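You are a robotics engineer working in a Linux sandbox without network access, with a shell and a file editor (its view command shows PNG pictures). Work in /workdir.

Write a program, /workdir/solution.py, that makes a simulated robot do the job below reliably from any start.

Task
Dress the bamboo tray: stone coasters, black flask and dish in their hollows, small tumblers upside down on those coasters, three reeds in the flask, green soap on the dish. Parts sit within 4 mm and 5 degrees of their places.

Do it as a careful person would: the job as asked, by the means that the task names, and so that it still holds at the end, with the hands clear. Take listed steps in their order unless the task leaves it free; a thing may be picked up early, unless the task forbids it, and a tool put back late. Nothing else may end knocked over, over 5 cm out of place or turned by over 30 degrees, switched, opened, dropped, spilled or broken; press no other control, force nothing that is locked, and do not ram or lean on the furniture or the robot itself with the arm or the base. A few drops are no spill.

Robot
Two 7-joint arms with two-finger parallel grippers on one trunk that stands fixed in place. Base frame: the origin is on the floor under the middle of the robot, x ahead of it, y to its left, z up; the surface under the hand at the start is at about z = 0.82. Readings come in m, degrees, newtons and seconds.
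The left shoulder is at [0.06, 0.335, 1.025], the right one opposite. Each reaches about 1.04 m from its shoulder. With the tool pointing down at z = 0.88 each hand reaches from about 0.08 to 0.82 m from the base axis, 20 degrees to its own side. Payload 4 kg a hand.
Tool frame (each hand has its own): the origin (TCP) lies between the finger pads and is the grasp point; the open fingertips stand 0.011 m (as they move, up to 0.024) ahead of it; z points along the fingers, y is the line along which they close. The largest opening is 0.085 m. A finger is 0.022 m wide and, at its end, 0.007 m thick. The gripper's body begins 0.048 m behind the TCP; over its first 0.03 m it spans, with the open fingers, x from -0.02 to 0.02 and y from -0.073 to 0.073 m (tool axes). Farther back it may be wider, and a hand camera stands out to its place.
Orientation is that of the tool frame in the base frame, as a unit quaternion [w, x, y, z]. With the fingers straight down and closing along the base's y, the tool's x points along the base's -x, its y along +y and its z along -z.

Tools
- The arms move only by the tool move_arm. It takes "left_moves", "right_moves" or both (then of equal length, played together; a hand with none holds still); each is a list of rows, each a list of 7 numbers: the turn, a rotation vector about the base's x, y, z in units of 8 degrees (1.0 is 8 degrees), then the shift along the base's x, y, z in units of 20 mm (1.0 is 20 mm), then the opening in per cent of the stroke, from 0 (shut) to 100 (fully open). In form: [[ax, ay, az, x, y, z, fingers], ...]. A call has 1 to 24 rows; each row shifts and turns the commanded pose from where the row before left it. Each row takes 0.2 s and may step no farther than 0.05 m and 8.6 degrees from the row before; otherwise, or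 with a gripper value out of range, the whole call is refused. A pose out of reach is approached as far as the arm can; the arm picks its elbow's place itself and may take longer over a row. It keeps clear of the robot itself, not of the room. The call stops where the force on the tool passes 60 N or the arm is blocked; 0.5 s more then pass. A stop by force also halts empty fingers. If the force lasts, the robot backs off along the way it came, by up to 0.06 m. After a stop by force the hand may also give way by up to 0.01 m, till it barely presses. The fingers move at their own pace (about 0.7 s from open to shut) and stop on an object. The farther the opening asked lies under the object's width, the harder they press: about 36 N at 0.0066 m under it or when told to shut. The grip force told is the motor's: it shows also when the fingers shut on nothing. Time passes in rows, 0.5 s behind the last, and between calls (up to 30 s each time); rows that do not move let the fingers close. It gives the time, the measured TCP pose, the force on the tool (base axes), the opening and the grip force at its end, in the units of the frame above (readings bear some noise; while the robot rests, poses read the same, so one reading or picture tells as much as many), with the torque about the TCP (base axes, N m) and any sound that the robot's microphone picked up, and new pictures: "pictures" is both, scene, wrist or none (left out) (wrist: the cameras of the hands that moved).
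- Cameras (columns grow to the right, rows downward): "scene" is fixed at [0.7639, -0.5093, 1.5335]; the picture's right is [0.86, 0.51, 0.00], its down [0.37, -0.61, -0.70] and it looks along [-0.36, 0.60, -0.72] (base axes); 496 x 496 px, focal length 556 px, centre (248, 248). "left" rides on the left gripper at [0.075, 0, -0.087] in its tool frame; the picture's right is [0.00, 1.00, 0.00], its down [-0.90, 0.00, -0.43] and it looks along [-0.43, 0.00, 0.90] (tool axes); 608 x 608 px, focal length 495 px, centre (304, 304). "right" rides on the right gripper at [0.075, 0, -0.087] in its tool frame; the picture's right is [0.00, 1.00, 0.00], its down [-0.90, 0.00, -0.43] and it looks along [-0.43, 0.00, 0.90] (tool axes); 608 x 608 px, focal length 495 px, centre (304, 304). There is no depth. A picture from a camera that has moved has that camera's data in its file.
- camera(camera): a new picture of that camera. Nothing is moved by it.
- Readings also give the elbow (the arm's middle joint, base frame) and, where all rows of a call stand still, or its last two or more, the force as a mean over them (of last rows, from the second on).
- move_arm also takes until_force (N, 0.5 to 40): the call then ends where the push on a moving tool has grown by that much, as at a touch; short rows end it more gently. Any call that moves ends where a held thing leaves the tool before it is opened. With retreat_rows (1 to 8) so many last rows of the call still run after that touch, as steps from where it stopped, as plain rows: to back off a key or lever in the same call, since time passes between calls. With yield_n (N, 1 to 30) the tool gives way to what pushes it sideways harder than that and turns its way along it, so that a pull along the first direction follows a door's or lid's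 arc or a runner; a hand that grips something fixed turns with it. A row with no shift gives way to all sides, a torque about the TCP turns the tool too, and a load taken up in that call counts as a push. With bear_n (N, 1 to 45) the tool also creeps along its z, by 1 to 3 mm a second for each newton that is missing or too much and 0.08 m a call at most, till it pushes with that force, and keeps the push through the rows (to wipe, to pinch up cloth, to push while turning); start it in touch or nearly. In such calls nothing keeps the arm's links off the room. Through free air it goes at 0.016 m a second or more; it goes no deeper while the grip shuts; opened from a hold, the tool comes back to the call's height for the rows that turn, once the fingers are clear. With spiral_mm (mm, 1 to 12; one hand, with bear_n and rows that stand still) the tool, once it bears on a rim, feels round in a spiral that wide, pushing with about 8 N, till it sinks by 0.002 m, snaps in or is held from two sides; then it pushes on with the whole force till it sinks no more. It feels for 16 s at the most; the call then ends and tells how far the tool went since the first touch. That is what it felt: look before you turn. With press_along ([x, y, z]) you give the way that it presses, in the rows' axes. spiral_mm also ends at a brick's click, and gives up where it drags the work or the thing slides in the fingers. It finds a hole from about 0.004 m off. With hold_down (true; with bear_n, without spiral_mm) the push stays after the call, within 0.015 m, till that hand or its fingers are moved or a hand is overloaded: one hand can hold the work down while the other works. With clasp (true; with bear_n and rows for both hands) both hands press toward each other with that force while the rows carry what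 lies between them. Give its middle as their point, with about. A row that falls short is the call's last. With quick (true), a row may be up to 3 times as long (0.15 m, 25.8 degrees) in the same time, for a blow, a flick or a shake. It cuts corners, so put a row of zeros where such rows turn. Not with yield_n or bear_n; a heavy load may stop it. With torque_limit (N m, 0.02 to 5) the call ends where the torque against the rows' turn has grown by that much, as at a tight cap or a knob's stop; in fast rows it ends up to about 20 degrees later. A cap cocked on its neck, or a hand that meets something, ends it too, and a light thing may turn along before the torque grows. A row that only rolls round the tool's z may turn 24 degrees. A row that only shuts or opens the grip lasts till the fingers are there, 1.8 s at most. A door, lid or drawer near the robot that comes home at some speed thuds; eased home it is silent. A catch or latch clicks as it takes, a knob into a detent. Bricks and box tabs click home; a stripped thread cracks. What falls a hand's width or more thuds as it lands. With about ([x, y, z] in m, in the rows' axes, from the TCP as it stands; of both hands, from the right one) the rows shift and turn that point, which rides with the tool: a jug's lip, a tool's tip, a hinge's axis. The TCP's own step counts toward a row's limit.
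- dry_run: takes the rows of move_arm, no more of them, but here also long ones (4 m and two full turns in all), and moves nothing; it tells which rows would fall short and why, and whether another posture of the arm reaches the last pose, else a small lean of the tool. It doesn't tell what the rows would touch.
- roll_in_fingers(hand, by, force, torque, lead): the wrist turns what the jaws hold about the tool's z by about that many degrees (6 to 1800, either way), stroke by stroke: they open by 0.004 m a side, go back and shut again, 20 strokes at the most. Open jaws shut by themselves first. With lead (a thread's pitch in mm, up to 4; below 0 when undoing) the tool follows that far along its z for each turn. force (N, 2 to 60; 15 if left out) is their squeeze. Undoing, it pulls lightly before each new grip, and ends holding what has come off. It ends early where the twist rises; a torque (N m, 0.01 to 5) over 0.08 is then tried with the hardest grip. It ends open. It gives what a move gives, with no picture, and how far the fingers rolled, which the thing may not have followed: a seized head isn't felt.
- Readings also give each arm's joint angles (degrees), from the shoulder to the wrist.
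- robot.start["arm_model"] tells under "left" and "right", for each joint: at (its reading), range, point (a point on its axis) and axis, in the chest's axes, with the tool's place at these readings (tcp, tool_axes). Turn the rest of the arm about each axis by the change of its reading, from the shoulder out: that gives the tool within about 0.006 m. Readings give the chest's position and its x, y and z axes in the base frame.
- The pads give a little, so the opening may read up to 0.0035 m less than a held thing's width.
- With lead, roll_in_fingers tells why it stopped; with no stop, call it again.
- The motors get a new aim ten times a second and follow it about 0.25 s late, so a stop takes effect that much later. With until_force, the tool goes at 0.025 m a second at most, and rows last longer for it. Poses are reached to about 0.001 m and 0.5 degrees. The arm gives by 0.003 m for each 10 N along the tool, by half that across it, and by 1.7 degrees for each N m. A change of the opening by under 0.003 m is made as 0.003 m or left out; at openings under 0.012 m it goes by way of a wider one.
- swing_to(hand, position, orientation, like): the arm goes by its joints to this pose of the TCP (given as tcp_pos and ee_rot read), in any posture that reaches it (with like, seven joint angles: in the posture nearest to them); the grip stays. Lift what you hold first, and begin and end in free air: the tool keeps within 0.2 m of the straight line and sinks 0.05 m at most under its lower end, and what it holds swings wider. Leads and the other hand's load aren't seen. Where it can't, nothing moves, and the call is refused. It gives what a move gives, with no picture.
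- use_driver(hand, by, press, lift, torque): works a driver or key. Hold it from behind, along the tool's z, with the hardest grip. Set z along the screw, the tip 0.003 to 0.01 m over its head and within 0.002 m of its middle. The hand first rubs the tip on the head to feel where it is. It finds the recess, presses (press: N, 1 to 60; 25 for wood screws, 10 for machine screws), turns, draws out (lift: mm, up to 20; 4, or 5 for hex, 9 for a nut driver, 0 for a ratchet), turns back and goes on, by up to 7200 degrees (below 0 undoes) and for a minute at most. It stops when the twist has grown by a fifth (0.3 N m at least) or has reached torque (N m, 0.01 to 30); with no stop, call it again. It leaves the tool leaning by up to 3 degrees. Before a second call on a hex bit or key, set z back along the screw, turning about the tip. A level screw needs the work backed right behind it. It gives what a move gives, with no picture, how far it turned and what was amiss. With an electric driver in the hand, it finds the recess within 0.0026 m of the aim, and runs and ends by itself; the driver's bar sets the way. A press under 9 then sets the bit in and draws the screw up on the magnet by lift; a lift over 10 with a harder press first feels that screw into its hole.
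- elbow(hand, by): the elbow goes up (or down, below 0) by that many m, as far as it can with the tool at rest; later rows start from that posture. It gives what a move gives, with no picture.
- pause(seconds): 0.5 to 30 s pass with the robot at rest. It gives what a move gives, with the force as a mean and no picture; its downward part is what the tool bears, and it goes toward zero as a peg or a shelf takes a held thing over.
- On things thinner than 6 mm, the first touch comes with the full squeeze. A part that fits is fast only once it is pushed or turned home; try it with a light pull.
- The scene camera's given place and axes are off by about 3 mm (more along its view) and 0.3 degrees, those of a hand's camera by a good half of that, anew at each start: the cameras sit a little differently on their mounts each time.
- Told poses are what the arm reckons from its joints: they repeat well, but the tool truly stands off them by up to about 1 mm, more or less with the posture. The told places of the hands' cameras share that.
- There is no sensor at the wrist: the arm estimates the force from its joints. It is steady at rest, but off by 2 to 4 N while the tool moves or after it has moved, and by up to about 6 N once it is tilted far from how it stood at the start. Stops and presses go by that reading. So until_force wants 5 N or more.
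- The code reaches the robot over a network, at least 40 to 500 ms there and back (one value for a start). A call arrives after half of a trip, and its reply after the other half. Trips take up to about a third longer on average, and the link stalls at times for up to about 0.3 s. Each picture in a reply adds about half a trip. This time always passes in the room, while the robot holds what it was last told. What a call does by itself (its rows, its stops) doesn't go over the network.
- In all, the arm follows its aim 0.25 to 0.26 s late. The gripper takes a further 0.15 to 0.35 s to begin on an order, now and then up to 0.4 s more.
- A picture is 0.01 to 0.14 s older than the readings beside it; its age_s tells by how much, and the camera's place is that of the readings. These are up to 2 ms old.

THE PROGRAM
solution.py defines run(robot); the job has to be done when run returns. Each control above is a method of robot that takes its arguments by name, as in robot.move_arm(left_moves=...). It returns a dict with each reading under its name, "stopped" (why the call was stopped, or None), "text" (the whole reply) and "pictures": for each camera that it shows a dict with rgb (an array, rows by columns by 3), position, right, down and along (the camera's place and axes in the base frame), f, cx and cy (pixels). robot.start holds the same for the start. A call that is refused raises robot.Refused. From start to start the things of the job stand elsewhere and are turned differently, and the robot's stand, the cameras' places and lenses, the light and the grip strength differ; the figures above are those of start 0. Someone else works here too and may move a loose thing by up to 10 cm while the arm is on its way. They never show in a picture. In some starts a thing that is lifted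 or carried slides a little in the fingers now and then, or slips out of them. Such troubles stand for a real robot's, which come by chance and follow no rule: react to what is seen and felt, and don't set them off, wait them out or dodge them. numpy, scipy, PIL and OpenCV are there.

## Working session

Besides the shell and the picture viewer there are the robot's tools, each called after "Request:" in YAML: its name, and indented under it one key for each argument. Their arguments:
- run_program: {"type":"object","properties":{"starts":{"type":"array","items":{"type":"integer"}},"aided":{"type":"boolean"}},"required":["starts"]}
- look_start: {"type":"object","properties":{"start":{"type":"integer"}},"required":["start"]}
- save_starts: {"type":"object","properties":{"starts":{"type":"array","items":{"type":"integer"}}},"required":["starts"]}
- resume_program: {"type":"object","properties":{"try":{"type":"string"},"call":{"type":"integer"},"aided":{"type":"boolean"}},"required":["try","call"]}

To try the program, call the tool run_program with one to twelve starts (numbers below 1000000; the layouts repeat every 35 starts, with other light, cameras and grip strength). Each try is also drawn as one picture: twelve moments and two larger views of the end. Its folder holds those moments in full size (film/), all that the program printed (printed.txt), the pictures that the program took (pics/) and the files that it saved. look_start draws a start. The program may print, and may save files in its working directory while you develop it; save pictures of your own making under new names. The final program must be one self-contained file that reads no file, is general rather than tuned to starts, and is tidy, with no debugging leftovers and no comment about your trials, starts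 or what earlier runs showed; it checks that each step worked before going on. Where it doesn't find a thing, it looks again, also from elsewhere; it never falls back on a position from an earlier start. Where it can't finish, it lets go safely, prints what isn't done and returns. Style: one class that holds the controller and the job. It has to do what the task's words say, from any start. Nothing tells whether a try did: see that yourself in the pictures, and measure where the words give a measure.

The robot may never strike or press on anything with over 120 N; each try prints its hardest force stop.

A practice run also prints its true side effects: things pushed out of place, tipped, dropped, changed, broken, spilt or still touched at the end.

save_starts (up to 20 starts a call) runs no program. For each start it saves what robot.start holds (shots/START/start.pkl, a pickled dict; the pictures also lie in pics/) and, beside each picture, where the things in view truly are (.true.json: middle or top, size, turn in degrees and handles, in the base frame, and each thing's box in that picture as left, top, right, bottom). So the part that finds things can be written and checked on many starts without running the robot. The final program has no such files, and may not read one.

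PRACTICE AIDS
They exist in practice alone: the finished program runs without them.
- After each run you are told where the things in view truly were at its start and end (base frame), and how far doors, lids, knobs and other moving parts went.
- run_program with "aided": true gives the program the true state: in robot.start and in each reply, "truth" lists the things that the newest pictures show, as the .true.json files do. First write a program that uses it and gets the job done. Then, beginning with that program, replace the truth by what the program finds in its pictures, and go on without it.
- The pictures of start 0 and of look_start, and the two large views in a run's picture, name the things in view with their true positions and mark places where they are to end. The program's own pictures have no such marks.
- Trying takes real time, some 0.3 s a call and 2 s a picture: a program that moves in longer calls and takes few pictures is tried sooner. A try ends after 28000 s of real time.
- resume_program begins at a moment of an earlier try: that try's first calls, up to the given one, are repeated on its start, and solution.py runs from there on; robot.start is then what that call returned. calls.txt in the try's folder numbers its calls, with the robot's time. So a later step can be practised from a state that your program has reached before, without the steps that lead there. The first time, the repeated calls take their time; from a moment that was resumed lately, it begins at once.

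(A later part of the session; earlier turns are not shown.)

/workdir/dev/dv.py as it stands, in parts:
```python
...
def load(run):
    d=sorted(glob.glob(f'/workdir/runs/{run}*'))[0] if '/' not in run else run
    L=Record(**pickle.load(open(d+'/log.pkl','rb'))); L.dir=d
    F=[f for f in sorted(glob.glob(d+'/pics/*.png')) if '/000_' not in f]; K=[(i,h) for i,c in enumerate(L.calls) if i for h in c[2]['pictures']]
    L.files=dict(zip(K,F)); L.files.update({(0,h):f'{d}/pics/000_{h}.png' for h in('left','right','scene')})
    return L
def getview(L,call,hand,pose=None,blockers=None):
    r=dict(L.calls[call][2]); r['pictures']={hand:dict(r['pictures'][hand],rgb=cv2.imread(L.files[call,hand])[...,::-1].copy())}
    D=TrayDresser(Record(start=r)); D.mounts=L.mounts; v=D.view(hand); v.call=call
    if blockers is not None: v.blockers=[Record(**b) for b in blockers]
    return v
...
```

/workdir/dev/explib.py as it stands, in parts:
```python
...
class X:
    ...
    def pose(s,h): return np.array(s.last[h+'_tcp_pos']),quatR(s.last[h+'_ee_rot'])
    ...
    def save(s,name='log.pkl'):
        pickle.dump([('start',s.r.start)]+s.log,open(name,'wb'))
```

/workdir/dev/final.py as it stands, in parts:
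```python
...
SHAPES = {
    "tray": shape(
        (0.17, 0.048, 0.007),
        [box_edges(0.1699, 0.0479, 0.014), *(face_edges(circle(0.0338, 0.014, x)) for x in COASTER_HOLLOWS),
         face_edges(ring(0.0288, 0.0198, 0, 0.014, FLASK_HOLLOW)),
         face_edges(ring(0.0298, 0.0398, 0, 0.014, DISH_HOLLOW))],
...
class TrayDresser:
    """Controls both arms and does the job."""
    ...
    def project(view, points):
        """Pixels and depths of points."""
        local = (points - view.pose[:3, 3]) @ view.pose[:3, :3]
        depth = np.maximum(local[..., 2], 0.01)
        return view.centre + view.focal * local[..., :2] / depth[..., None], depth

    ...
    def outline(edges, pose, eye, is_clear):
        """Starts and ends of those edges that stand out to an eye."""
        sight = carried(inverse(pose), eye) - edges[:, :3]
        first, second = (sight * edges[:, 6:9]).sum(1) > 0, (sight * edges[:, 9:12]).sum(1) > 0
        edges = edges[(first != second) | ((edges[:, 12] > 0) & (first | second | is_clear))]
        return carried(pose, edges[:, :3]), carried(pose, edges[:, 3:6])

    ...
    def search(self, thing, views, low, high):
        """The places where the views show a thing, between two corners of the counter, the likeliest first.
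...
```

Request:
run_program:
  starts: [260,261,262,263,264,265,266,267,268,269,270,271]
  aided: false

```text
start 260: the program ran to its end; ended at 618 s after 248 calls; force stops 0; side effects: none; picture: runs/032_start260/film.png
truly, at the start (base frame, m): bamboo tray middle [0.685, 0.005, 0.827], turned -91.0 degrees; stone coaster middle [0.567, 0.179, 0.825], turned -80.0 degrees; small tumbler middle [0.467, 0.208, 0.859], turned 75.0 degrees; stone coaster middle [0.511, 0.062, 0.825], turned -2.0 degrees; small tumbler middle [0.667, 0.268, 0.859], turned 87.0 degrees; scent flask middle [0.582, -0.02, 0.855], turned -90.0 degrees; thick reed middle [0.593, -0.155, 0.911], turned -91.0 degrees; thick reed middle [0.593, -0.187, 0.911], turned -91.0 degrees; thick reed middle [0.592, -0.219, 0.911], turned -91.0 degrees; small dish middle [0.489, -0.238, 0.827], turned 77.0 degrees; soap cake middle [0.501, -0.129, 0.828], turned -143.0 degrees; reed stand middle [0.595, -0.188, 0.837], turned -91.0 degrees
truly, at the end (base frame, m): bamboo tray middle [0.685, 0.005, 0.827], turned -91.0 degrees; stone coaster middle [0.687, 0.132, 0.836], turned -127.0 degrees; small tumbler middle [0.686, 0.048, 0.881], turned -60.0 degrees; stone coaster middle [0.687, 0.047, 0.836], turned 42.0 degrees; small tumbler middle [0.687, 0.132, 0.881], turned 2.0 degrees; scent flask middle [0.684, -0.037, 0.866], turned -91.0 degrees; thick reed middle [0.684, -0.037, 0.931], turned -136.0 degrees; thick reed middle [0.684, -0.016, 0.931], turned -135.0 degrees; thick reed middle [0.683, -0.057, 0.931], turned -15.0 degrees; small dish middle [0.683, -0.12, 0.838], turned 89.0 degrees; soap cake middle [0.683, -0.12, 0.851], turned -84.0 degrees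; drinking glass middle [0.633, -0.542, 0.864], turned -83.0 degrees
truly, parts that move: hair dryer switch slides from 0 (shut) to 16 (open) mm: -0 at the start, -0 to -0 on the way, -0 at the end; top supply drawer slides from 0 (shut) to 360 (open) mm: 0 at the start, 0 to 0 on the way, 0 at the end
The tray is dressed.

start 261: the program ran to its end; ended at 629 s after 292 calls; force stops 0; side effects: none; picture: runs/032_start261/film.png
truly, at the start (base frame, m): bamboo tray middle [0.783, -0.073, 0.827], turned -90.0 degrees; stone coaster middle [0.686, 0.181, 0.825], turned -163.0 degrees; small tumbler middle [0.637, 0.287, 0.859], turned 64.0 degrees; stone coaster middle [0.684, -0.011, 0.825], turned -6.0 degrees; small tumbler middle [0.595, 0.007, 0.859], turned 82.0 degrees; scent flask middle [0.66, -0.09, 0.855], turned -84.0 degrees; thick reed middle [0.66, -0.148, 0.911], turned -96.0 degrees; thick reed middle [0.657, -0.18, 0.911], turned -96.0 degrees; thick reed middle [0.654, -0.212, 0.911], turned -96.0 degrees; small dish middle [0.556, -0.158, 0.827], turned 114.0 degrees; soap cake middle [0.557, -0.28, 0.828], turned 91.0 degrees; reed stand middle [0.659, -0.182, 0.837], turned -96.0 degrees
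truly, at the end (base frame, m): bamboo tray middle [0.783, -0.073, 0.827], turned -90.0 degrees; small tumbler middle [0.783, -0.032, 0.881], turned 11.0 degrees; stone coaster middle [0.784, 0.053, 0.836], turned 21.0 degrees; small tumbler middle [0.783, 0.053, 0.881], turned -112.0 degrees; scent flask middle [0.783, -0.115, 0.866], turned -90.0 degrees; thick reed middle [0.783, -0.115, 0.931], turned -149.0 degrees; thick reed middle [0.783, -0.095, 0.931], turned -15.0 degrees; small dish middle [0.783, -0.199, 0.838], turned 90.0 degrees
truly, parts that move: hair dryer switch slides from 0 (shut) to 16 (open) mm: -0 at the start, -0 to -0 on the way, -0 at the end; top supply drawer slides from 0 (shut) to 360 (open) mm: 0 at the start, 0 to 0 on the way, 0 at the end
The tray is dressed.

start 262: the program ran to its end; ended at 573 s after 260 calls; force stops 0; side effects: none; picture: runs/032_start262/film.png
truly, at the start (base frame, m): bamboo tray middle [0.679, 0.035, 0.827], turned -93.0 degrees; stone coaster middle [0.666, 0.36, 0.825], turned -102.0 degrees; small tumbler middle [0.469, 0.218, 0.859], turned -119.0 degrees; stone coaster middle [0.567, 0.134, 0.825], turned -6.0 degrees; small tumbler middle [0.476, -0.084, 0.859], turned 61.0 degrees; scent flask middle [0.479, 0.082, 0.855], turned 115.0 degrees; thick reed middle [0.567, -0.044, 0.911], turned -79.0 degrees; thick reed middle [0.573, -0.076, 0.911], turned -79.0 degrees; thick reed middle [0.579, -0.107, 0.911], turned -79.0 degrees; small dish middle [0.561, -0.258, 0.827], turned 152.0 degrees; soap cake middle [0.466, -0.001, 0.828], turned 102.0 degrees; reed stand middle [0.575, -0.077, 0.837], turned -79.0 degrees
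truly, at the end (base frame, m): bamboo tray middle [0.679, 0.035, 0.827], turned -93.0 degrees; stone coaster middle [0.682, 0.076, 0.836], turned 164.0 degrees; small tumbler middle [0.685, 0.16, 0.881], turned 131.0 degrees; stone coaster middle [0.686, 0.16, 0.836], turned -10.0 degrees; small tumbler middle [0.682, 0.078, 0.881], turned -48.0 degrees; scent flask middle [0.677, -0.007, 0.866], turned 88.0 degrees; thick reed middle [0.678, -0.007, 0.931], turned -32.0 degrees; thick reed middle [0.679, 0.013, 0.931], turned -77.0 degrees; thick reed middle [0.676, -0.028, 0.931], turned -17.0 degrees; small dish middle [0.674, -0.091, 0.838], turned -93.0 degrees; soap cake middle [0.674, -0.09, 0.851], turned 129.0 degrees; drinking glass middle [0.633, -0.492, 0.864], turned -83.0 degrees
truly, parts that move: hair dryer switch slides from 0 (shut) to 16 (open) mm: -0 at the start, -0 to -0 on the way, -0 at the end; bamboo box drawer slides from 0 (shut) to 150 (open) mm: 0 at the start, 0 to 0 on the way, 0 at the end
The tray is dressed.

start 263: the program ran to its end; ended at 579 s after 252 calls; force stops 0; side effects: none; picture: runs/032_start263/film.png
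truly, at the start (base frame, m): bamboo tray middle [0.686, -0.11, 0.827], turned -90.0 degrees; stone coaster middle [0.66, 0.141, 0.825], turned 116.0 degrees; small tumbler middle [0.453, 0.1, 0.859], turned -80.0 degrees; stone coaster middle [0.573, -0.045, 0.825], turned -90.0 degrees; small tumbler middle [0.485, -0.031, 0.859], turned 142.0 degrees; scent flask middle [0.552, 0.065, 0.855], turned -145.0 degrees; thick reed middle [0.595, -0.251, 0.911], turned -101.0 degrees; thick reed middle [0.589, -0.282, 0.911], turned -101.0 degrees; thick reed middle [0.583, -0.314, 0.911], turned -101.0 degrees; small dish middle [0.504, -0.359, 0.827], turned 6.0 degrees; soap cake middle [0.557, -0.159, 0.828], turned 23.0 degrees; reed stand middle [0.59, -0.284, 0.837], turned -101.0 degrees; hair dryer middle [0.836, 0.195, 0.857], turned -90.0 degrees; paper coaster middle [0.815, -0.252, 0.82], turned -111.0 degrees; drinking glass middle [0.633, -0.642, 0.864], turned -83.0 degrees
truly, at the end (base frame, m): bamboo tray middle [0.686, -0.11, 0.827], turned -90.0 degrees; stone coaster middle [0.686, 0.016, 0.836], turned -168.0 degrees; small tumbler middle [0.686, -0.068, 0.881], turned 139.0 degrees; stone coaster middle [0.687, -0.067, 0.836], turned -165.0 degrees; small tumbler middle [0.686, 0.017, 0.881], turned -96.0 degrees; scent flask middle [0.686, -0.151, 0.866], turned 90.0 degrees; thick reed middle [0.686, -0.151, 0.931], turned -150.0 degrees; thick reed middle [0.686, -0.131, 0.931], turned -121.0 degrees; thick reed middle [0.686, -0.171, 0.931], turned -13.0 degrees; small dish middle [0.686, -0.235, 0.838], turned -90.0 degrees; soap cake middle [0.686, -0.235, 0.851], turned -7.0 degrees; drinking glass middle [0.633, -0.642, 0.864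], turned -83.0 degrees
truly, parts that move: hair dryer switch slides from 0 (shut) to 16 (open) mm: -0 at the start, -0 to -0 on the way, -0 at the end
The tray is dressed.

start 264: the program ran to its end; ended at 623 s after 266 calls; force stops 0; side effects: none; picture: runs/032_start264/film.png
truly, at the start (base frame, m): bamboo tray middle [0.67, 0.042, 0.827], turned -90.0 degrees; stone coaster middle [0.573, 0.205, 0.825], turned -90.0 degrees; small tumbler middle [0.495, 0.257, 0.859], turned -87.0 degrees; stone coaster middle [0.562, 0.099, 0.825], turned -78.0 degrees; small tumbler middle [0.492, -0.224, 0.859], turned 141.0 degrees; scent flask middle [0.548, 0.35, 0.855], turned -96.0 degrees; thick reed middle [0.572, -0.051, 0.911], turned -86.0 degrees; thick reed middle [0.574, -0.083, 0.911], turned -86.0 degrees; thick reed middle [0.577, -0.115, 0.911], turned -86.0 degrees; small dish middle [0.482, -0.031, 0.827], turned 56.0 degrees; soap cake middle [0.728, -0.207, 0.828], turned -54.0 degrees; reed stand middle [0.576, -0.085, 0.837], turned -86.0 degrees; drinking glass middle [0.633, -0.492, 0.864], turned -83.0 degrees
truly, at the end (base frame, m): bamboo tray middle [0.67, 0.042, 0.827], turned -90.0 degrees; stone coaster middle [0.67, 0.168, 0.836], turned -60.0 degrees; small tumbler middle [0.67, 0.168, 0.881], turned 88.0 degrees; stone coaster middle [0.67, 0.084, 0.836], turned -137.0 degrees; small tumbler middle [0.67, 0.085, 0.881], turned 159.0 degrees; scent flask middle [0.671, 0.0, 0.866], turned -90.0 degrees; thick reed middle [0.67, 0.0, 0.931], turned -45.0 degrees; thick reed middle [0.671, -0.02, 0.931], turned -105.0 degrees; thick reed middle [0.671, 0.02, 0.931], turned -135.0 degrees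; small dish middle [0.671, -0.083, 0.838], turned 90.0 degrees; soap cake middle [0.671, -0.084, 0.851], turned -25.0 degrees; drinking glass middle [0.633, -0.492, 0.864], turned -83.0 degrees
truly, parts that move: hair dryer switch slides from 0 (shut) to 16 (open) mm: -0 at the start, -0 to -0 on the way, -0 at the end; bamboo box drawer slides from 0 (shut) to 150 (open) mm: 0 at the start, 0 to 0 on the way, 0 at the end
The tray is dressed.

start 265: the program ran to its end; ended at 617 s after 306 calls; force stops 0; side effects: none; picture: runs/032_start265/film.png
truly, at the start (base frame, m): bamboo tray middle [0.787, 0.112, 0.827], turned -90.0 degrees; stone coaster middle [0.679, 0.295, 0.825], turned -17.0 degrees; small tumbler middle [0.554, 0.254, 0.859], turned -86.0 degrees; stone coaster middle [0.671, 0.204, 0.825], turned -95.0 degrees; small tumbler middle [0.587, 0.142, 0.859], turned 167.0 degrees; scent flask middle [0.678, 0.077, 0.855], turned -76.0 degrees; thick reed middle [0.65, -0.036, 0.911], turned -99.0 degrees; thick reed middle [0.645, -0.068, 0.911], turned -99.0 degrees; thick reed middle [0.64, -0.099, 0.911], turned -99.0 degrees; small dish middle [0.553, -0.077, 0.827], turned 57.0 degrees; soap cake middle [0.554, 0.029, 0.828], turned -10.0 degrees; reed stand middle [0.647, -0.07, 0.837], turned -99.0 degrees
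truly, at the end (base frame, m): bamboo tray middle [0.787, 0.112, 0.827], turned -90.0 degrees; stone coaster middle [0.787, 0.154, 0.836], turned -15.0 degrees; small tumbler middle [0.788, 0.154, 0.881], turned 117.0 degrees; stone coaster middle [0.788, 0.238, 0.836], turned -34.0 degrees; small tumbler middle [0.786, 0.238, 0.881], turned -137.0 degrees; scent flask middle [0.788, 0.07, 0.866], turned -90.0 degrees; thick reed middle [0.788, 0.069, 0.931], turned -60.0 degrees; thick reed middle [0.787, 0.09, 0.931], turned -59.0 degrees; thick reed middle [0.789, 0.049, 0.931], turned -74.0 degrees; small dish middle [0.788, -0.015, 0.838], turned 90.0 degrees; soap cake middle [0.788, -0.014, 0.851], turned 20.0 degrees
truly, parts that move: hair dryer switch slides from 0 (shut) to 16 (open) mm: -0 at the start, -0 to -0 on the way, -0 at the end
The tray is dressed.

start 266: the program ran to its end; ended at 639 s after 262 calls; force stops 0; side effects: none; picture: runs/032_start266/film.png
truly, at the start (base frame, m): bamboo tray middle [0.735, -0.1, 0.827], turned -90.0 degrees; stone coaster middle [0.565, 0.07, 0.825], turned -104.0 degrees; small tumbler middle [0.531, 0.198, 0.859], turned 100.0 degrees; stone coaster middle [0.619, -0.133, 0.825], turned 20.0 degrees; small tumbler middle [0.515, -0.096, 0.859], turned -48.0 degrees; scent flask middle [0.66, -0.411, 0.855], turned -6.0 degrees; thick reed middle [0.625, -0.211, 0.911], turned -90.0 degrees; thick reed middle [0.625, -0.243, 0.911], turned -90.0 degrees; thick reed middle [0.625, -0.275, 0.911], turned -90.0 degrees; small dish middle [0.526, -0.304, 0.827], turned -70.0 degrees; soap cake middle [0.742, -0.377, 0.828], turned 60.0 degrees; reed stand middle [0.627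, -0.245, 0.837], turned -90.0 degrees
truly, at the end (base frame, m): bamboo tray middle [0.735, -0.1, 0.827], turned -90.0 degrees; stone coaster middle [0.736, 0.026, 0.836], turned -150.0 degrees; small tumbler middle [0.735, -0.059, 0.881], turned -41.0 degrees; stone coaster middle [0.735, -0.059, 0.836], turned 36.0 degrees; small tumbler middle [0.735, 0.026, 0.881], turned 19.0 degrees; scent flask middle [0.735, -0.143, 0.866], turned 90.0 degrees; thick reed middle [0.735, -0.123, 0.931], turned -45.0 degrees; thick reed middle [0.735, -0.163, 0.931], turned -135.0 degrees; thick reed middle [0.735, -0.143, 0.931], turned -150.0 degrees; small dish middle [0.735, -0.226, 0.838], turned 90.0 degrees; soap cake middle [0.735, -0.226, 0.851], turned 60.0 degrees; drinking glass middle [0.683, -0.642, 0.864], turned -83.0 degrees
truly, parts that move: hair dryer switch slides from 0 (shut) to 16 (open) mm: -0 at the start, -0 to -0 on the way, -0 at the end; bamboo box drawer slides from 0 (shut) to 150 (open) mm: 0 at the start, 0 to 0 on the way, 0 at the end; top supply drawer slides from 0 (shut) to 360 (open) mm: 0 at the start, 0 to 0 on the way, 0 at the end
The tray is dressed.

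start 267: the program ran to its end; ended at 549 s after 253 calls; force stops 0; side effects: none; picture: runs/032_start267/film.png
truly, at the start (base frame, m): bamboo tray middle [0.737, -0.014, 0.827], turned 98.0 degrees; stone coaster middle [0.696, 0.251, 0.825], turned -17.0 degrees; small tumbler middle [0.488, 0.327, 0.859], turned 52.0 degrees; stone coaster middle [0.52, 0.107, 0.825], turned -95.0 degrees; small tumbler middle [0.547, 0.221, 0.859], turned 1.0 degrees; scent flask middle [0.562, -0.14, 0.855], turned 80.0 degrees; thick reed middle [0.625, -0.011, 0.911], turned -90.0 degrees; thick reed middle [0.625, -0.043, 0.911], turned -90.0 degrees; thick reed middle [0.625, -0.075, 0.911], turned -90.0 degrees; small dish middle [0.529, 0.013, 0.827], turned -77.0 degrees; soap cake middle [0.601, 0.114, 0.828], turned 179.0 degrees; reed stand middle [0.627, -0.045, 0.837], turned -90.0 degrees
truly, at the end (base frame, m): bamboo tray middle [0.737, -0.014, 0.827], turned 98.0 degrees; stone coaster middle [0.743, -0.057, 0.836], turned -23.0 degrees; small tumbler middle [0.741, -0.057, 0.881], turned 30.0 degrees; stone coaster middle [0.753, -0.138, 0.836], turned -134.0 degrees; small tumbler middle [0.753, -0.14, 0.881], turned -37.0 degrees; scent flask middle [0.731, 0.027, 0.866], turned 98.0 degrees; thick reed middle [0.728, 0.047, 0.931], turned -113.0 degrees; thick reed middle [0.734, 0.007, 0.931], turned -127.0 degrees; thick reed middle [0.731, 0.026, 0.931], turned -37.0 degrees; small dish middle [0.72, 0.11, 0.838], turned -82.0 degrees; soap cake middle [0.72, 0.111, 0.851], turned -143.0 degrees
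The tray is dressed.

start 268: the program ran to its end; ended at 562 s after 251 calls; force stops 0; side effects: none; picture: runs/032_start268/film.png
truly, at the start (base frame, m): bamboo tray middle [0.677, -0.003, 0.827], turned -89.0 degrees; stone coaster middle [0.639, 0.275, 0.825], turned 84.0 degrees; small tumbler middle [0.53, 0.25, 0.859], turned 148.0 degrees; stone coaster middle [0.504, -0.026, 0.825], turned 10.0 degrees; small tumbler middle [0.568, 0.13, 0.859], turned -8.0 degrees; scent flask middle [0.486, 0.141, 0.855], turned -8.0 degrees; thick reed middle [0.567, -0.149, 0.911], turned -80.0 degrees; thick reed middle [0.573, -0.18, 0.911], turned -80.0 degrees; thick reed middle [0.578, -0.212, 0.911], turned -80.0 degrees; small dish middle [0.486, -0.147, 0.827], turned 97.0 degrees; soap cake middle [0.465, 0.06, 0.828], turned -177.0 degrees; drinking glass middle [0.633, -0.542, 0.864], turned -83.0 degrees
truly, at the end (base frame, m): bamboo tray middle [0.677, -0.003, 0.827], turned -89.0 degrees; stone coaster middle [0.675, 0.124, 0.836], turned 69.0 degrees; small tumbler middle [0.675, 0.039, 0.881], turned -117.0 degrees; stone coaster middle [0.676, 0.038, 0.836], turned 39.0 degrees; small tumbler middle [0.675, 0.124, 0.881], turned 8.0 degrees; scent flask middle [0.678, -0.045, 0.866], turned 90.0 degrees; thick reed middle [0.677, -0.046, 0.931], turned -44.0 degrees; thick reed middle [0.678, -0.066, 0.931], turned -104.0 degrees; thick reed middle [0.677, -0.025, 0.931], turned -44.0 degrees; small dish middle [0.678, -0.128, 0.838], turned -89.0 degrees; soap cake middle [0.678, -0.129, 0.851], turned -146.0 degrees; drinking glass middle [0.633, -0.542, 0.864], turned -83.0 degrees
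truly, parts that move: hair dryer switch slides from 0 (shut) to 16 (open) mm: -0 at the start, -0 to -0 on the way, -0 at the end
The tray is dressed.

start 269: the program ran to its end; ended at 546 s after 263 calls; force stops 0; side effects: none; picture: runs/032_start269/film.png
truly, at the start (base frame, m): bamboo tray middle [0.686, -0.049, 0.827], turned -86.0 degrees; stone coaster middle [0.616, 0.286, 0.825], turned -151.0 degrees; small tumbler middle [0.441, 0.205, 0.859], turned -108.0 degrees; stone coaster middle [0.504, 0.357, 0.825], turned -43.0 degrees; small tumbler middle [0.551, 0.016, 0.859], turned 173.0 degrees; scent flask middle [0.457, -0.182, 0.855], turned 99.0 degrees; thick reed middle [0.561, -0.07, 0.911], turned -100.0 degrees; thick reed middle [0.556, -0.101, 0.911], turned -100.0 degrees; thick reed middle [0.551, -0.133, 0.911], turned -100.0 degrees; small dish middle [0.459, -0.073, 0.827], turned -93.0 degrees; soap cake middle [0.547, 0.123, 0.828], turned -122.0 degrees; reed stand middle [0.558, -0.103, 0.837], turned -100.0 degrees
truly, at the end (base frame, m): bamboo tray middle [0.686, -0.049, 0.827], turned -86.0 degrees; stone coaster middle [0.678, 0.077, 0.836], turned 169.0 degrees; small tumbler middle [0.683, -0.007, 0.881], turned 126.0 degrees; stone coaster middle [0.682, -0.007, 0.836], turned -40.0 degrees; small tumbler middle [0.677, 0.077, 0.881], turned 147.0 degrees; scent flask middle [0.689, -0.091, 0.866], turned 94.0 degrees; thick reed middle [0.691, -0.111, 0.931], turned -11.0 degrees; thick reed middle [0.688, -0.07, 0.931], turned -132.0 degrees; thick reed middle [0.689, -0.091, 0.931], turned -162.0 degrees; small dish middle [0.694, -0.175, 0.838], turned -86.0 degrees; soap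 cake middle [0.694, -0.175, 0.851], turned -103.0 degrees; drinking glass middle [0.633, -0.492, 0.864], turned -83.0 degrees
truly, parts that move: hair dryer switch slides from 0 (shut) to 16 (open) mm: -0 at the start, -0 to -0 on the way, -0 at the end; bamboo box drawer slides from 0 (shut) to 150 (open) mm: 0 at the start, 0 to 0 on the way, 0 at the end
The tray is dressed.

start 270: the program ran to its end; ended at 767 s after 307 calls; force stops 0; side effects: none; picture: runs/032_start270/film.png
truly, at the start (base frame, m): bamboo tray middle [0.685, -0.05, 0.827], turned -90.0 degrees; stone coaster middle [0.572, 0.121, 0.825], turned -105.0 degrees; small tumbler middle [0.642, 0.231, 0.859], turned 48.0 degrees; stone coaster middle [0.573, 0.014, 0.825], turned -82.0 degrees; small tumbler middle [0.439, -0.066, 0.859], turned 11.0 degrees; scent flask middle [0.489, 0.116, 0.855], turned 1.0 degrees; thick reed middle [0.558, -0.141, 0.911], turned -103.0 degrees; thick reed middle [0.55, -0.173, 0.911], turned -103.0 degrees; thick reed middle [0.543, -0.204, 0.911], turned -103.0 degrees; small dish middle [0.539, -0.299, 0.827], turned -51.0 degrees; soap cake middle [0.536, -0.079, 0.828], turned 156.0 degrees; reed stand middle [0.552, -0.175, 0.837], turned -103.0 degrees; hair dryer middle [0.836, 0.245, 0.857], turned -90.0 degrees
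truly, at the end (base frame, m): bamboo tray middle [0.685, -0.05, 0.827], turned -90.0 degrees; stone coaster middle [0.685, 0.075, 0.836], turned -105.0 degrees; small tumbler middle [0.685, 0.076, 0.881], turned -77.0 degrees; stone coaster middle [0.686, -0.009, 0.836], turned -126.0 degrees; small tumbler middle [0.685, -0.008, 0.881], turned 34.0 degrees; scent flask middle [0.685, -0.092, 0.866], turned -90.0 degrees; thick reed middle [0.685, -0.091, 0.931], turned -169.0 degrees; thick reed middle [0.683, -0.072, 0.931], turned 49.0 degrees; thick reed middle [0.685, -0.112, 0.931], turned -15.0 degrees; small dish middle [0.686, -0.176, 0.838], turned 90.0 degrees; soap cake middle [0.687, -0.175, 0.851], turned 95.0 degrees; drinking glass middle [0.633, -0.592, 0.864], turned -83.0 degrees
truly, parts that move: hair dryer switch slides from 0 (shut) to 16 (open) mm: -0 at the start, -0 to -0 on the way, -0 at the end
The tray is dressed.

start 271: the program ran to its end; ended at 601 s after 257 calls; force stops 0; side effects: none; picture: runs/032_start271/film.png
truly, at the start (base frame, m): bamboo tray middle [0.685, 0.05, 0.827], turned -90.0 degrees; stone coaster middle [0.679, 0.322, 0.825], turned 174.0 degrees; small tumbler middle [0.451, 0.224, 0.859], turned -70.0 degrees; stone coaster middle [0.544, 0.004, 0.825], turned -119.0 degrees; small tumbler middle [0.469, 0.136, 0.859], turned 75.0 degrees; scent flask middle [0.501, -0.211, 0.855], turned 88.0 degrees; thick reed middle [0.596, -0.08, 0.911], turned -93.0 degrees; thick reed middle [0.595, -0.112, 0.911], turned -93.0 degrees; thick reed middle [0.593, -0.144, 0.911], turned -93.0 degrees; small dish middle [0.516, -0.108, 0.827], turned 165.0 degrees; soap cake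 middle [0.434, 0.012, 0.828], turned -100.0 degrees; reed stand middle [0.597, -0.114, 0.837], turned -93.0 degrees
truly, at the end (base frame, m): bamboo tray middle [0.685, 0.05, 0.827], turned -90.0 degrees; stone coaster middle [0.685, 0.177, 0.836], turned 159.0 degrees; small tumbler middle [0.684, 0.092, 0.881], turned 84.0 degrees; stone coaster middle [0.686, 0.092, 0.836], turned -90.0 degrees; small tumbler middle [0.685, 0.177, 0.881], turned -45.0 degrees; scent flask middle [0.685, 0.008, 0.866], turned 90.0 degrees; thick reed middle [0.685, 0.028, 0.931], turned -150.0 degrees; thick reed middle [0.685, -0.012, 0.931], turned -104.0 degrees; thick reed middle [0.685, 0.008, 0.931], turned -150.0 degrees; small dish middle [0.685, -0.076, 0.838], turned -90.0 degrees; soap cake middle [0.686, -0.075, 0.851], turned -160.0 degrees; drinking glass middle [0.633, -0.492, 0.864], turned -83.0 degrees
truly, parts that move: hair dryer switch slides from 0 (shut) to 16 (open) mm: -0 at the start, -0 to -0 on the way, -0 at the end; bamboo box drawer slides from 0 (shut) to 150 (open) mm: 0 at the start, 0 to 0 on the way, 0 at the end
The tray is dressed.
```

```bash
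cd /workdir/runs && cmp 032_start260/solution.py ../solution.py && python - <<'E' 2>/dev/null
import glob,json,numpy as np,os
from PIL import Image,ImageDraw
from scipy.spatial.transform import Rotation
M=np.eye(4);M[:3,3]=(0.075,0,-0.087);M[:3,:3]=Rotation.from_euler("zy",(90,-25.475),degrees=True).as_matrix()
tiles=[];events=[]
for d in sorted(glob.glob('032_start*')):
    P=sorted(p for p in glob.glob(d+'/pics/*.png') if 'scene' not in p)
    looks=[]
    for i,p in enumerate(P):
        j=json.load(open(p[:-4]+'.json'))
        C=np.eye(4);C[:3,3]=j['position'];C[:3,:3]=np.c_[j['right'],j['down'],j['along']]
        T=C@np.linalg.inv(M); lean=np.degrees(np.arccos(-T[2,2]))
        if abs(lean-28)<.8: looks.append((i,os.path.basename(p)[:-4],round(T[2,3],2)))
    print(d[-3:],len(P),' '.join('%s@%.2f'%(n[:3]+n[4],z) for i,n,z in looks[8:]))
    L=looks[8:-2]
    for a,b in zip(L,L[1:]):
        if b[0]==a[0]+1 and a[2]>=1.095 and b[2]>=1.095: events.append((d[-3:],P[a[0]-3:a[0]+4]))
    for p in P[-2:]:
        im=Image.open(p).convert('RGB').crop((60,20,548,440)).resize((260,224)); ImageDraw.Draw(im).text((3,3),d[-3:],fill='red'); tiles.append(im)
S=Image.new('RGB',(260*6,224*4))
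for i,t in enumerate(tiles): S.paste(t,(260*(i%6),224*(i//6)))
S.save('/tmp/ends.png')
S=Image.new('RGB',(220*7,200*max(len(events),1)))
for r,(s,P) in enumerate(events):
    for c,p in enumerate(P):
        im=Image.open(p).convert('RGB').crop((40,60,568,540)).resize((220,200)); ImageDraw.Draw(im).text((3,3),s+' '+os.path.basename(p)[:5],fill='red'); S.paste(im,(220*c,200*r))
S.save('/tmp/events.png'); print(len(events))
E
```

```text
260 73 030l@1.00 032l@1.00 285r@1.09 287r@1.09
261 91 031r@0.98 033r@0.98 040l@1.00 042l@1.00 055l@1.10 057l@1.10 060l@0.98 062l@0.98 282r@1.10 301r@0.98 303r@0.98 305r@0.98 308r@1.10 310r@1.10 312r@0.98 332r@1.09 334r@1.09
262 76 030r@1.02 032r@0.98 035r@0.99 038r@1.00 040r@1.00 297r@1.09 299r@1.09
263 71 289r@1.09 291r@1.09
264 78 030r@1.02 032r@0.98 038l@0.99 040l@0.98 043l@1.00 046l@1.00 304r@1.09 307r@1.09
265 86 030l@1.00 032l@1.00 229l@1.10 345l@1.09 347l@1.09
266 79 105r@0.98 107r@0.98 109r@0.98 115r@1.10 118r@1.10 120r@0.98 248r@1.10 257r@1.09 300r@1.09 302r@1.09
267 71 233r@1.10 235r@1.09 242r@1.09 257l@1.10 291l@1.09 293l@1.09
268 71 289r@1.09 291r@1.09
269 75 030r@1.02 032r@1.00 300r@1.09 302r@1.09
270 89 030l@1.00 249r@1.07 251r@1.07 253r@1.07 255r@1.07 257r@1.10 259r@1.10 262r@0.98 264r@0.98 290l@1.10 349r@1.09 351r@1.09
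271 72 034l@1.00 292r@0.95 294r@1.09 296r@1.09
4
```

View /tmp/ends.png

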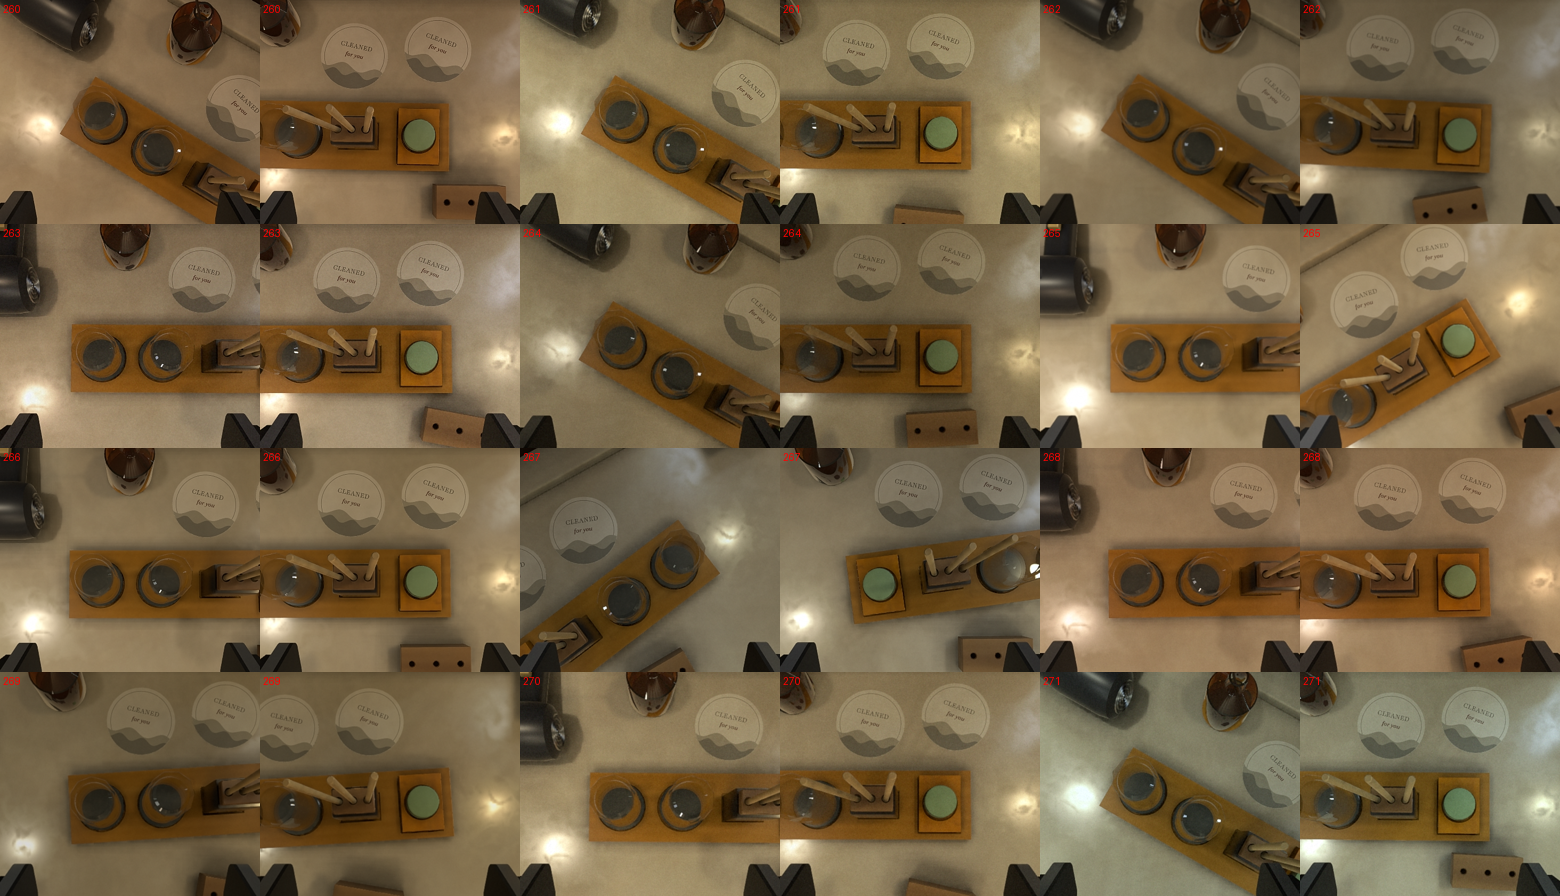

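View /tmp/events.png

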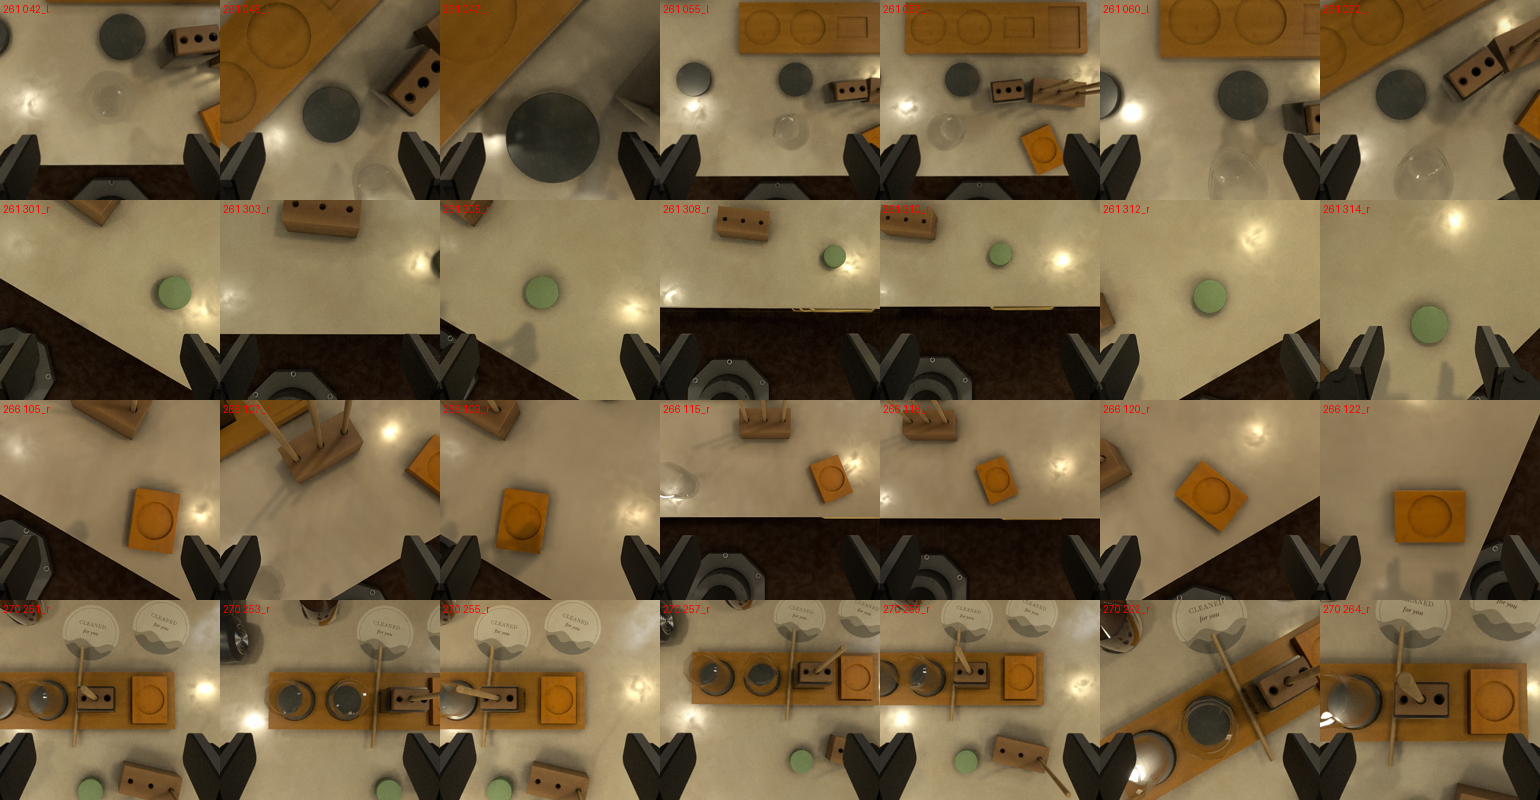

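```bash
cd /workdir/runs && python - <<'E'
from PIL import Image,ImageDraw
import glob,os,json
P=[p for p in sorted(glob.glob('032_start270/pics/*.png')) if 222<=int(os.path.basename(p)[:3])<=249][-8:]
S=Image.new('RGB',(380*4,380*2))
for c,p in enumerate(P):
    print(os.path.basename(p),json.load(open(p[:-4]+'.json'))['position'])
    im=Image.open(p).convert('RGB').crop((134,150,474,490)).resize((380,380)); ImageDraw.Draw(im).text((3,3),os.path.basename(p)[:5],fill='red'); S.paste(im,(380*(c%4),380*(c//4)))
S.save('/tmp/a.png')
E
awk '$1>=196 && $1<=220' 032_start270/calls.txt | awk '{printf "%s:%s ",$1,$2}'
```

```text
224_right.png [0.7233, -0.0823, 1.1987]
226_right.png [0.5563, -0.1531, 1.1705]
228_right.png [0.5514, -0.1444, 1.1389]
235_right.png [0.6669, -0.0233, 1.2033]
237_right.png [0.6627, -0.0815, 1.2042]
239_right.png [0.6624, -0.0821, 1.1934]
247_right.png [0.6639, -0.0903, 1.1989]
249_right.png [0.6675, -0.0336, 1.1815]
196:503.6 197:504.6 198:509.8 199:510.8 200:512.2 201:513.2 202:514.6 203:515.9 204:521.5 205:527.1 206:529.1 207:531.1 208:532.1 209:535.7 210:536.7 211:538.7 212:539.7 213:543.3 214:544.3 215:546.8 216:547.8 217:551.5 218:552.5 219:554.6 220:555.7 
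```

View /tmp/a.png

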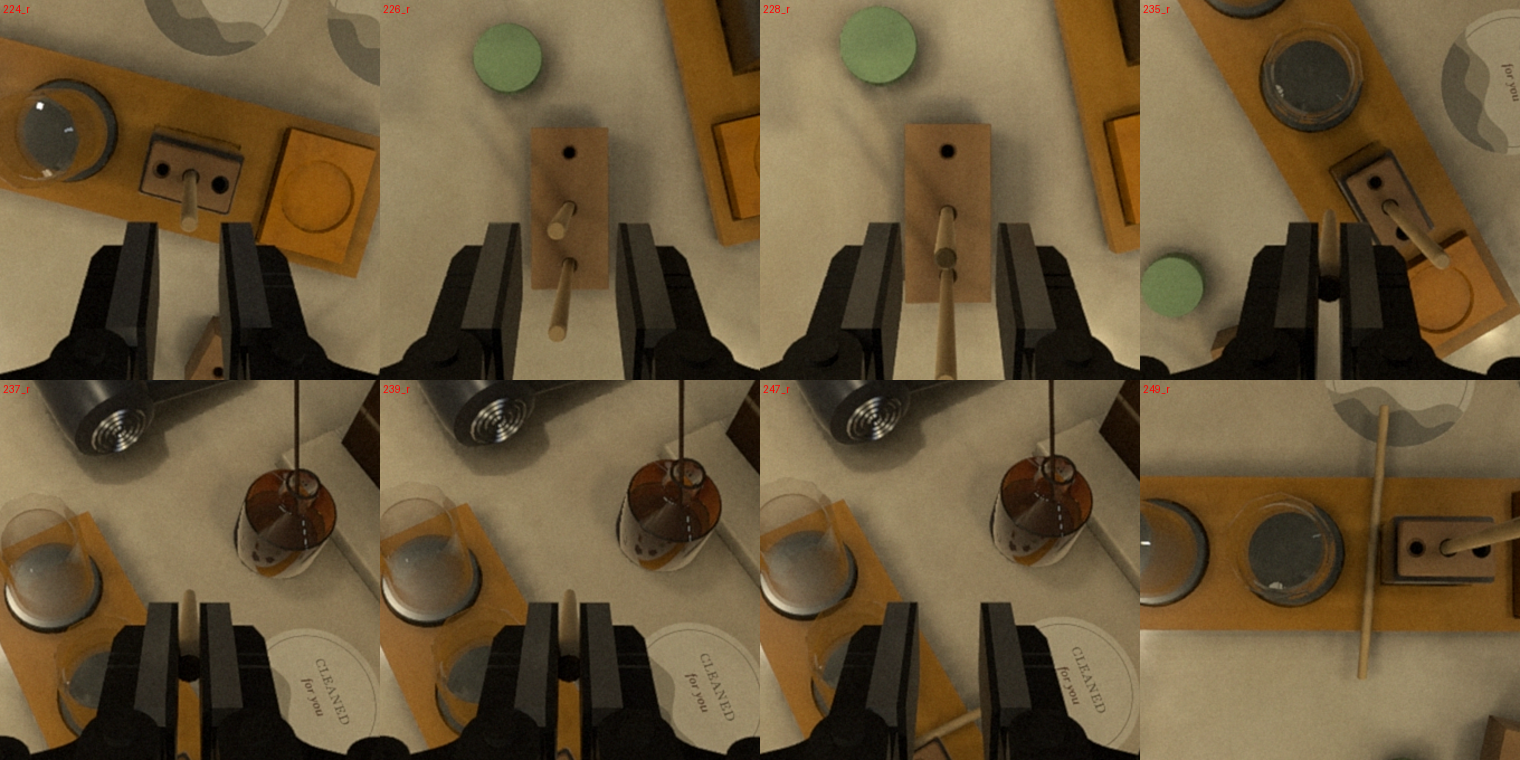

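```bash
cd /workdir/dev && python - <<'E'
import glob,re,numpy as np
rows=[];n=0;sup=[]
for f in sorted(glob.glob('../runs/0*/dev.log')):
    for l in open(f):
        m=re.search(r'fit (\w+)\* ([\d.]+) \[(.*?)\] \[(.*?)\] tilt ([\d.]+)(.*)',l)
        if m:
            r=np.array(m[4].split(),float); n+=m[1]=='reed'
            if m[1]=='reed' and int(f[8:11])>=15: sup.append(float(m[2]))
            if np.hypot(r[0],r[1])>5.5 and int(f[8:11])>=12: rows.append(f[8:-8]+' '+l.strip()[:120])
print(n,len(rows),np.percentile(sup,[1,5,10,25,50])); print('\n'.join([r for r in rows if 'reed' in r][:25])); print('\n'.join([r for r in rows if 'reed' not in r][:10]))
E
cat dv.py | head -40
```

```text
506 4 [0.5052 0.54   0.57   0.61   0.67  ]
024_start228 228 536.2    fit reed* 0.62 [ 5.2 -5.6  5.2] [  2.5 -31.3  -1.8] tilt 36.8
013_start7 85 203.9    fit dish* 0.60 [ 0.8 -0.6  0.5] [-0.2  6.  -0. ] tilt 6.1 E[-0.2  1.2  0.9] T4
021_start59 281 650.4    fit soap* 0.85 [-3.7  0.2 -0.2] [ 3.3 30.1 -4.2] tilt 29.8 E[ 0.  -0.6 -0.7] T30
022_start207 137 370.5    fit tumbler* 0.51 [4.3 2.9 0.2] [ 1.3 -6.4  0.5] tilt 90.6 E[-1.1  2.2 -0.5] T90
import sys,time,pickle,json,glob
import numpy as np
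from mont import mont
from fit0 import truth_of,tpose
exec(''.join(open('/workdir/dev/'+f).read() for f in('p1_head.py','p2_vision.py','p3_motion.py','p4_job.py')))
np.set_printoptions(precision=2,suppress=True,linewidth=200)
class Thing(Record):
    __eq__=object.__eq__; __hash__=object.__hash__
def draw(v,items,zoom=3,pad=20,gain=1.0,size=None,gamma=.7):
    D=TrayDresser; S=[]
    for e,p,cl in items:
        a,b=D.outline(e,p,v.pose[:3,3],cl); a,b=D.project(v,a)[0],D.project(v,b)[0]
        S+=[np.linspace(x,y,max(1,int(length(x-y)/4)),endpoint=False) for x,y in zip(a,b)]
    UV=np.vstack(S); lo=np.clip(UV.min(0)-pad,0,560).astype(int); hi=np.clip(UV.max(0)+pad,40,607).astype(int)
    im=v.image[lo[1]:hi[1],lo[0]:hi[0]]
    if size: zoom=size/max(im.shape[:2])
    im=255*(np.clip(im*gain,0,255)/255)**gamma
    im=cv2.resize(im.astype(np.uint8),None,fx=zoom,fy=zoom,interpolation=cv2.INTER_CUBIC)
    for u in UV:
        q=((u-lo+.5)*zoom).astype(int); cv2.circle(im,(int(q[0]),int(q[1])),1 if zoom>3 else 0,(0,255,255),-1)
    return np.ascontiguousarray(im[...,::-1])

def load(run):
    d=sorted(glob.glob(f'/workdir/runs/{run}*'))[0] if '/' not in run else run
    L=Record(**pickle.load(open(d+'/log.pkl','rb'))); L.dir=d
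    F=[f for f in sorted(glob.glob(d+'/pics/*.png')) if '/000_' not in f]; K=[(i,h) for i,c in enumerate(L.calls) if i for h in c[2]['pictures']]
    L.files=dict(zip(K,F)); L.files.update({(0,h):f'{d}/pics/000_{h}.png' for h in('left','right','scene')})
    return L
def getview(L,call,hand,pose=None,blockers=None):
    r=dict(L.calls[call][2]); r['pictures']={hand:dict(r['pictures'][hand],rgb=cv2.imread(L.files[call,hand])[...,::-1].copy())}
    D=TrayDresser(Record(start=r)); D.mounts=L.mounts; v=D.view(hand); v.call=call
    if blockers is not None: v.blockers=[Record(**b) for b in blockers]
    return v
def fitviews(L,f): return [getview(L,*a) for a in f['views']]
def showfits(L,pred,size=480,cols=4,which='pose',**kw):
    ims=[]
    for f in L.fits:
        if pred(f):
            v=getview(L,*f['views'][-1]); S=SHAPES[f['kind']]
            im=draw(v,[(S.edges,f[which],S.is_clear)],size=size,**kw)
```

```bash
cd /workdir/dev && awk '$1>=218 && $1<=256' ../runs/024_start228/dev.log | cut -c1-150 | head -50; cat > k20.py <<'E'
from dv import *
L=load('024_start228')
F=[f for f in L.fits if f['kind']=='reed' and f['held'] and 226<=f['call']<=232]
ims=[]
for f in F:
    v=getview(L,*f['views'][0]); print(f['call'],f['support'],f['spread'])
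    im=v.image[150:560,200:408].copy(); S=SHAPES['reed']
    a,b=TrayDresser.outline(S.edges,f['pose'],v.pose[:3,3],False); a,b=TrayDresser.project(v,a)[0],TrayDresser.project(v,b)[0]
    im=cv2.resize((255*(im/255)**.7).astype(np.uint8)[...,::-1],None,fx=1.5,fy=1.5); raw=im.copy()
    for x,y in zip(a,b): cv2.line(im,tuple(((x-(200,150))*1.5).astype(int).tolist()),tuple(((y-(200,150))*1.5).astype(int).tolist()),(0,255,255),1)
    ims+=[raw,im][len(ims)>0:]
cv2.imwrite('/tmp/a.png',np.hstack(ims))
E
python k20.py
```

```text
218 517.1    fit flask 0.74 [ 0.  0. -0.] [ 0. -0. -0.] tilt 0.0 
218 517.1    fit reed 0.74 [ 0.3  0.4 -0.3] [ 1.1 -0.8  0. ] tilt 1.3 
218 517.1    misfit reed 0.38
218 517.1 plan reed right cost 0.9 w 6 at [ 591.5 -284.1  826. ] az 80 lean 25
218 517.1 pick right reed
220 521.6    fit stand 0.69 [-0.1  0.4 -1.6] [ 0.  -0.   0.2] tilt 0.0 
220 521.6    height right 2.6
220 521.6    fit reed 0.68 [-0.4  0.2 -0. ] [-1.6 -1.2 -0. ] tilt 2.0 
222 524.3    fit stand 0.60 [-0.  -0.4 -0.1] [ 0. -0. -0.] tilt 0.0 
222 524.3    fit reed 0.59 [-0.4 -0.2  0.1] [-0.3  0.3  0. ] tilt 2.1 
224 528.3    feel True [-0.2 -0.3  0. ] F [0.0, 0.0, -0.4]
225 530.5    fingers right -6.0 -> 0.0061 23.4 [0.7, 0.1, -0.4]
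226 532.7 put right 
228 536.2    fit reed* 0.53 [ 0.2 -0.2 -0.2] [0.  0.6 0. ] tilt 5.8 
228 536.2    fit reed* 0.62 [ 5.2 -5.6  5.2] [  2.5 -31.3  -1.8] tilt 36.8 
228 536.2    fit flask 0.73 [ 0.2 -0.3  0.1] [-0.   0.   0.2] tilt 0.0 
235 556.0    feel False [-0.   0.2  6.3] F [1.2, 0.3, -0.7]
236 557.8    fingers right 14.0 -> 0.014 0.0 [1.4, 0.3, -1.3]
238 560.4    fit flask 0.64 [-0.2  0.2 -0. ] [-0.   0.  -0.5] tilt 0.0 
238 560.4    fit reed 0.79 [ 0.1  0.2 -0.1] [-0.6  0.2 -0. ] tilt 7.1 
238 560.4    misfit reed 0.23
238 560.4 plan reed right cost 1.1 w 6 at [ 585.7 -315.6  826. ] az -10 lean 25
238 560.4 pick right reed
240 565.3    fit stand 0.74 [-0.1  0.   0. ] [ 0.   0.  -0.1] tilt 0.0 
240 565.3    fit reed 0.63 [-0.1 -0.   0. ] [-1.7 -1.3 -0. ] tilt 2.2 
242 568.0    fit stand 0.75 [-0.2 -0.  -0.6] [-0.   0.   0.1] tilt 0.0 
242 568.0    fit reed 0.72 [-0.   0.2  0.1] [ 0.1  0.  -0. ] tilt 2.1 
244 572.0    feel True [ 0.2 -0.3 -0.7] F [2.2, 1.1, 0.3]
245 574.1    fingers right -6.0 -> 0.0061 22.5 [2.2, 1.2, 0.4]
246 576.4 put right 
248 581.3    fit reed* 0.54 [-0.4 -0.2 -0.7] [-0.  -0.2  0. ] tilt 6.4 
248 581.3    fit reed* 0.52 [-0.4 -0.3 -0.7] [-0.  -0.2 -0. ] tilt 6.3 
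248 581.3    fit flask 0.76 [ 0.1 -0.1  0. ] [0.  0.  0.6] tilt 0.0 
250 586.5    fit flask 0.69 [-0.3 -0.4 -0. ] [-0.   0.  -0.3] tilt 0.0 
252 588.5    fit flask 0.67 [-0.   0.1 -0. ] [-0.   0.  -0.2] tilt 0.0 
255 600.3    feel False [0.7 0.6 6.1] F [0.1, -0.4, -0.4]
256 602.3    fingers right 14.0 -> 0.014 0.0 [0.2, -0.3, -0.7]
228 0.53358185 (1, 0.3, 1.5, 0.6, 0.8, 0.6)
228 0.61858505 (3, 1.5, 4, 4, 4, 2)
```

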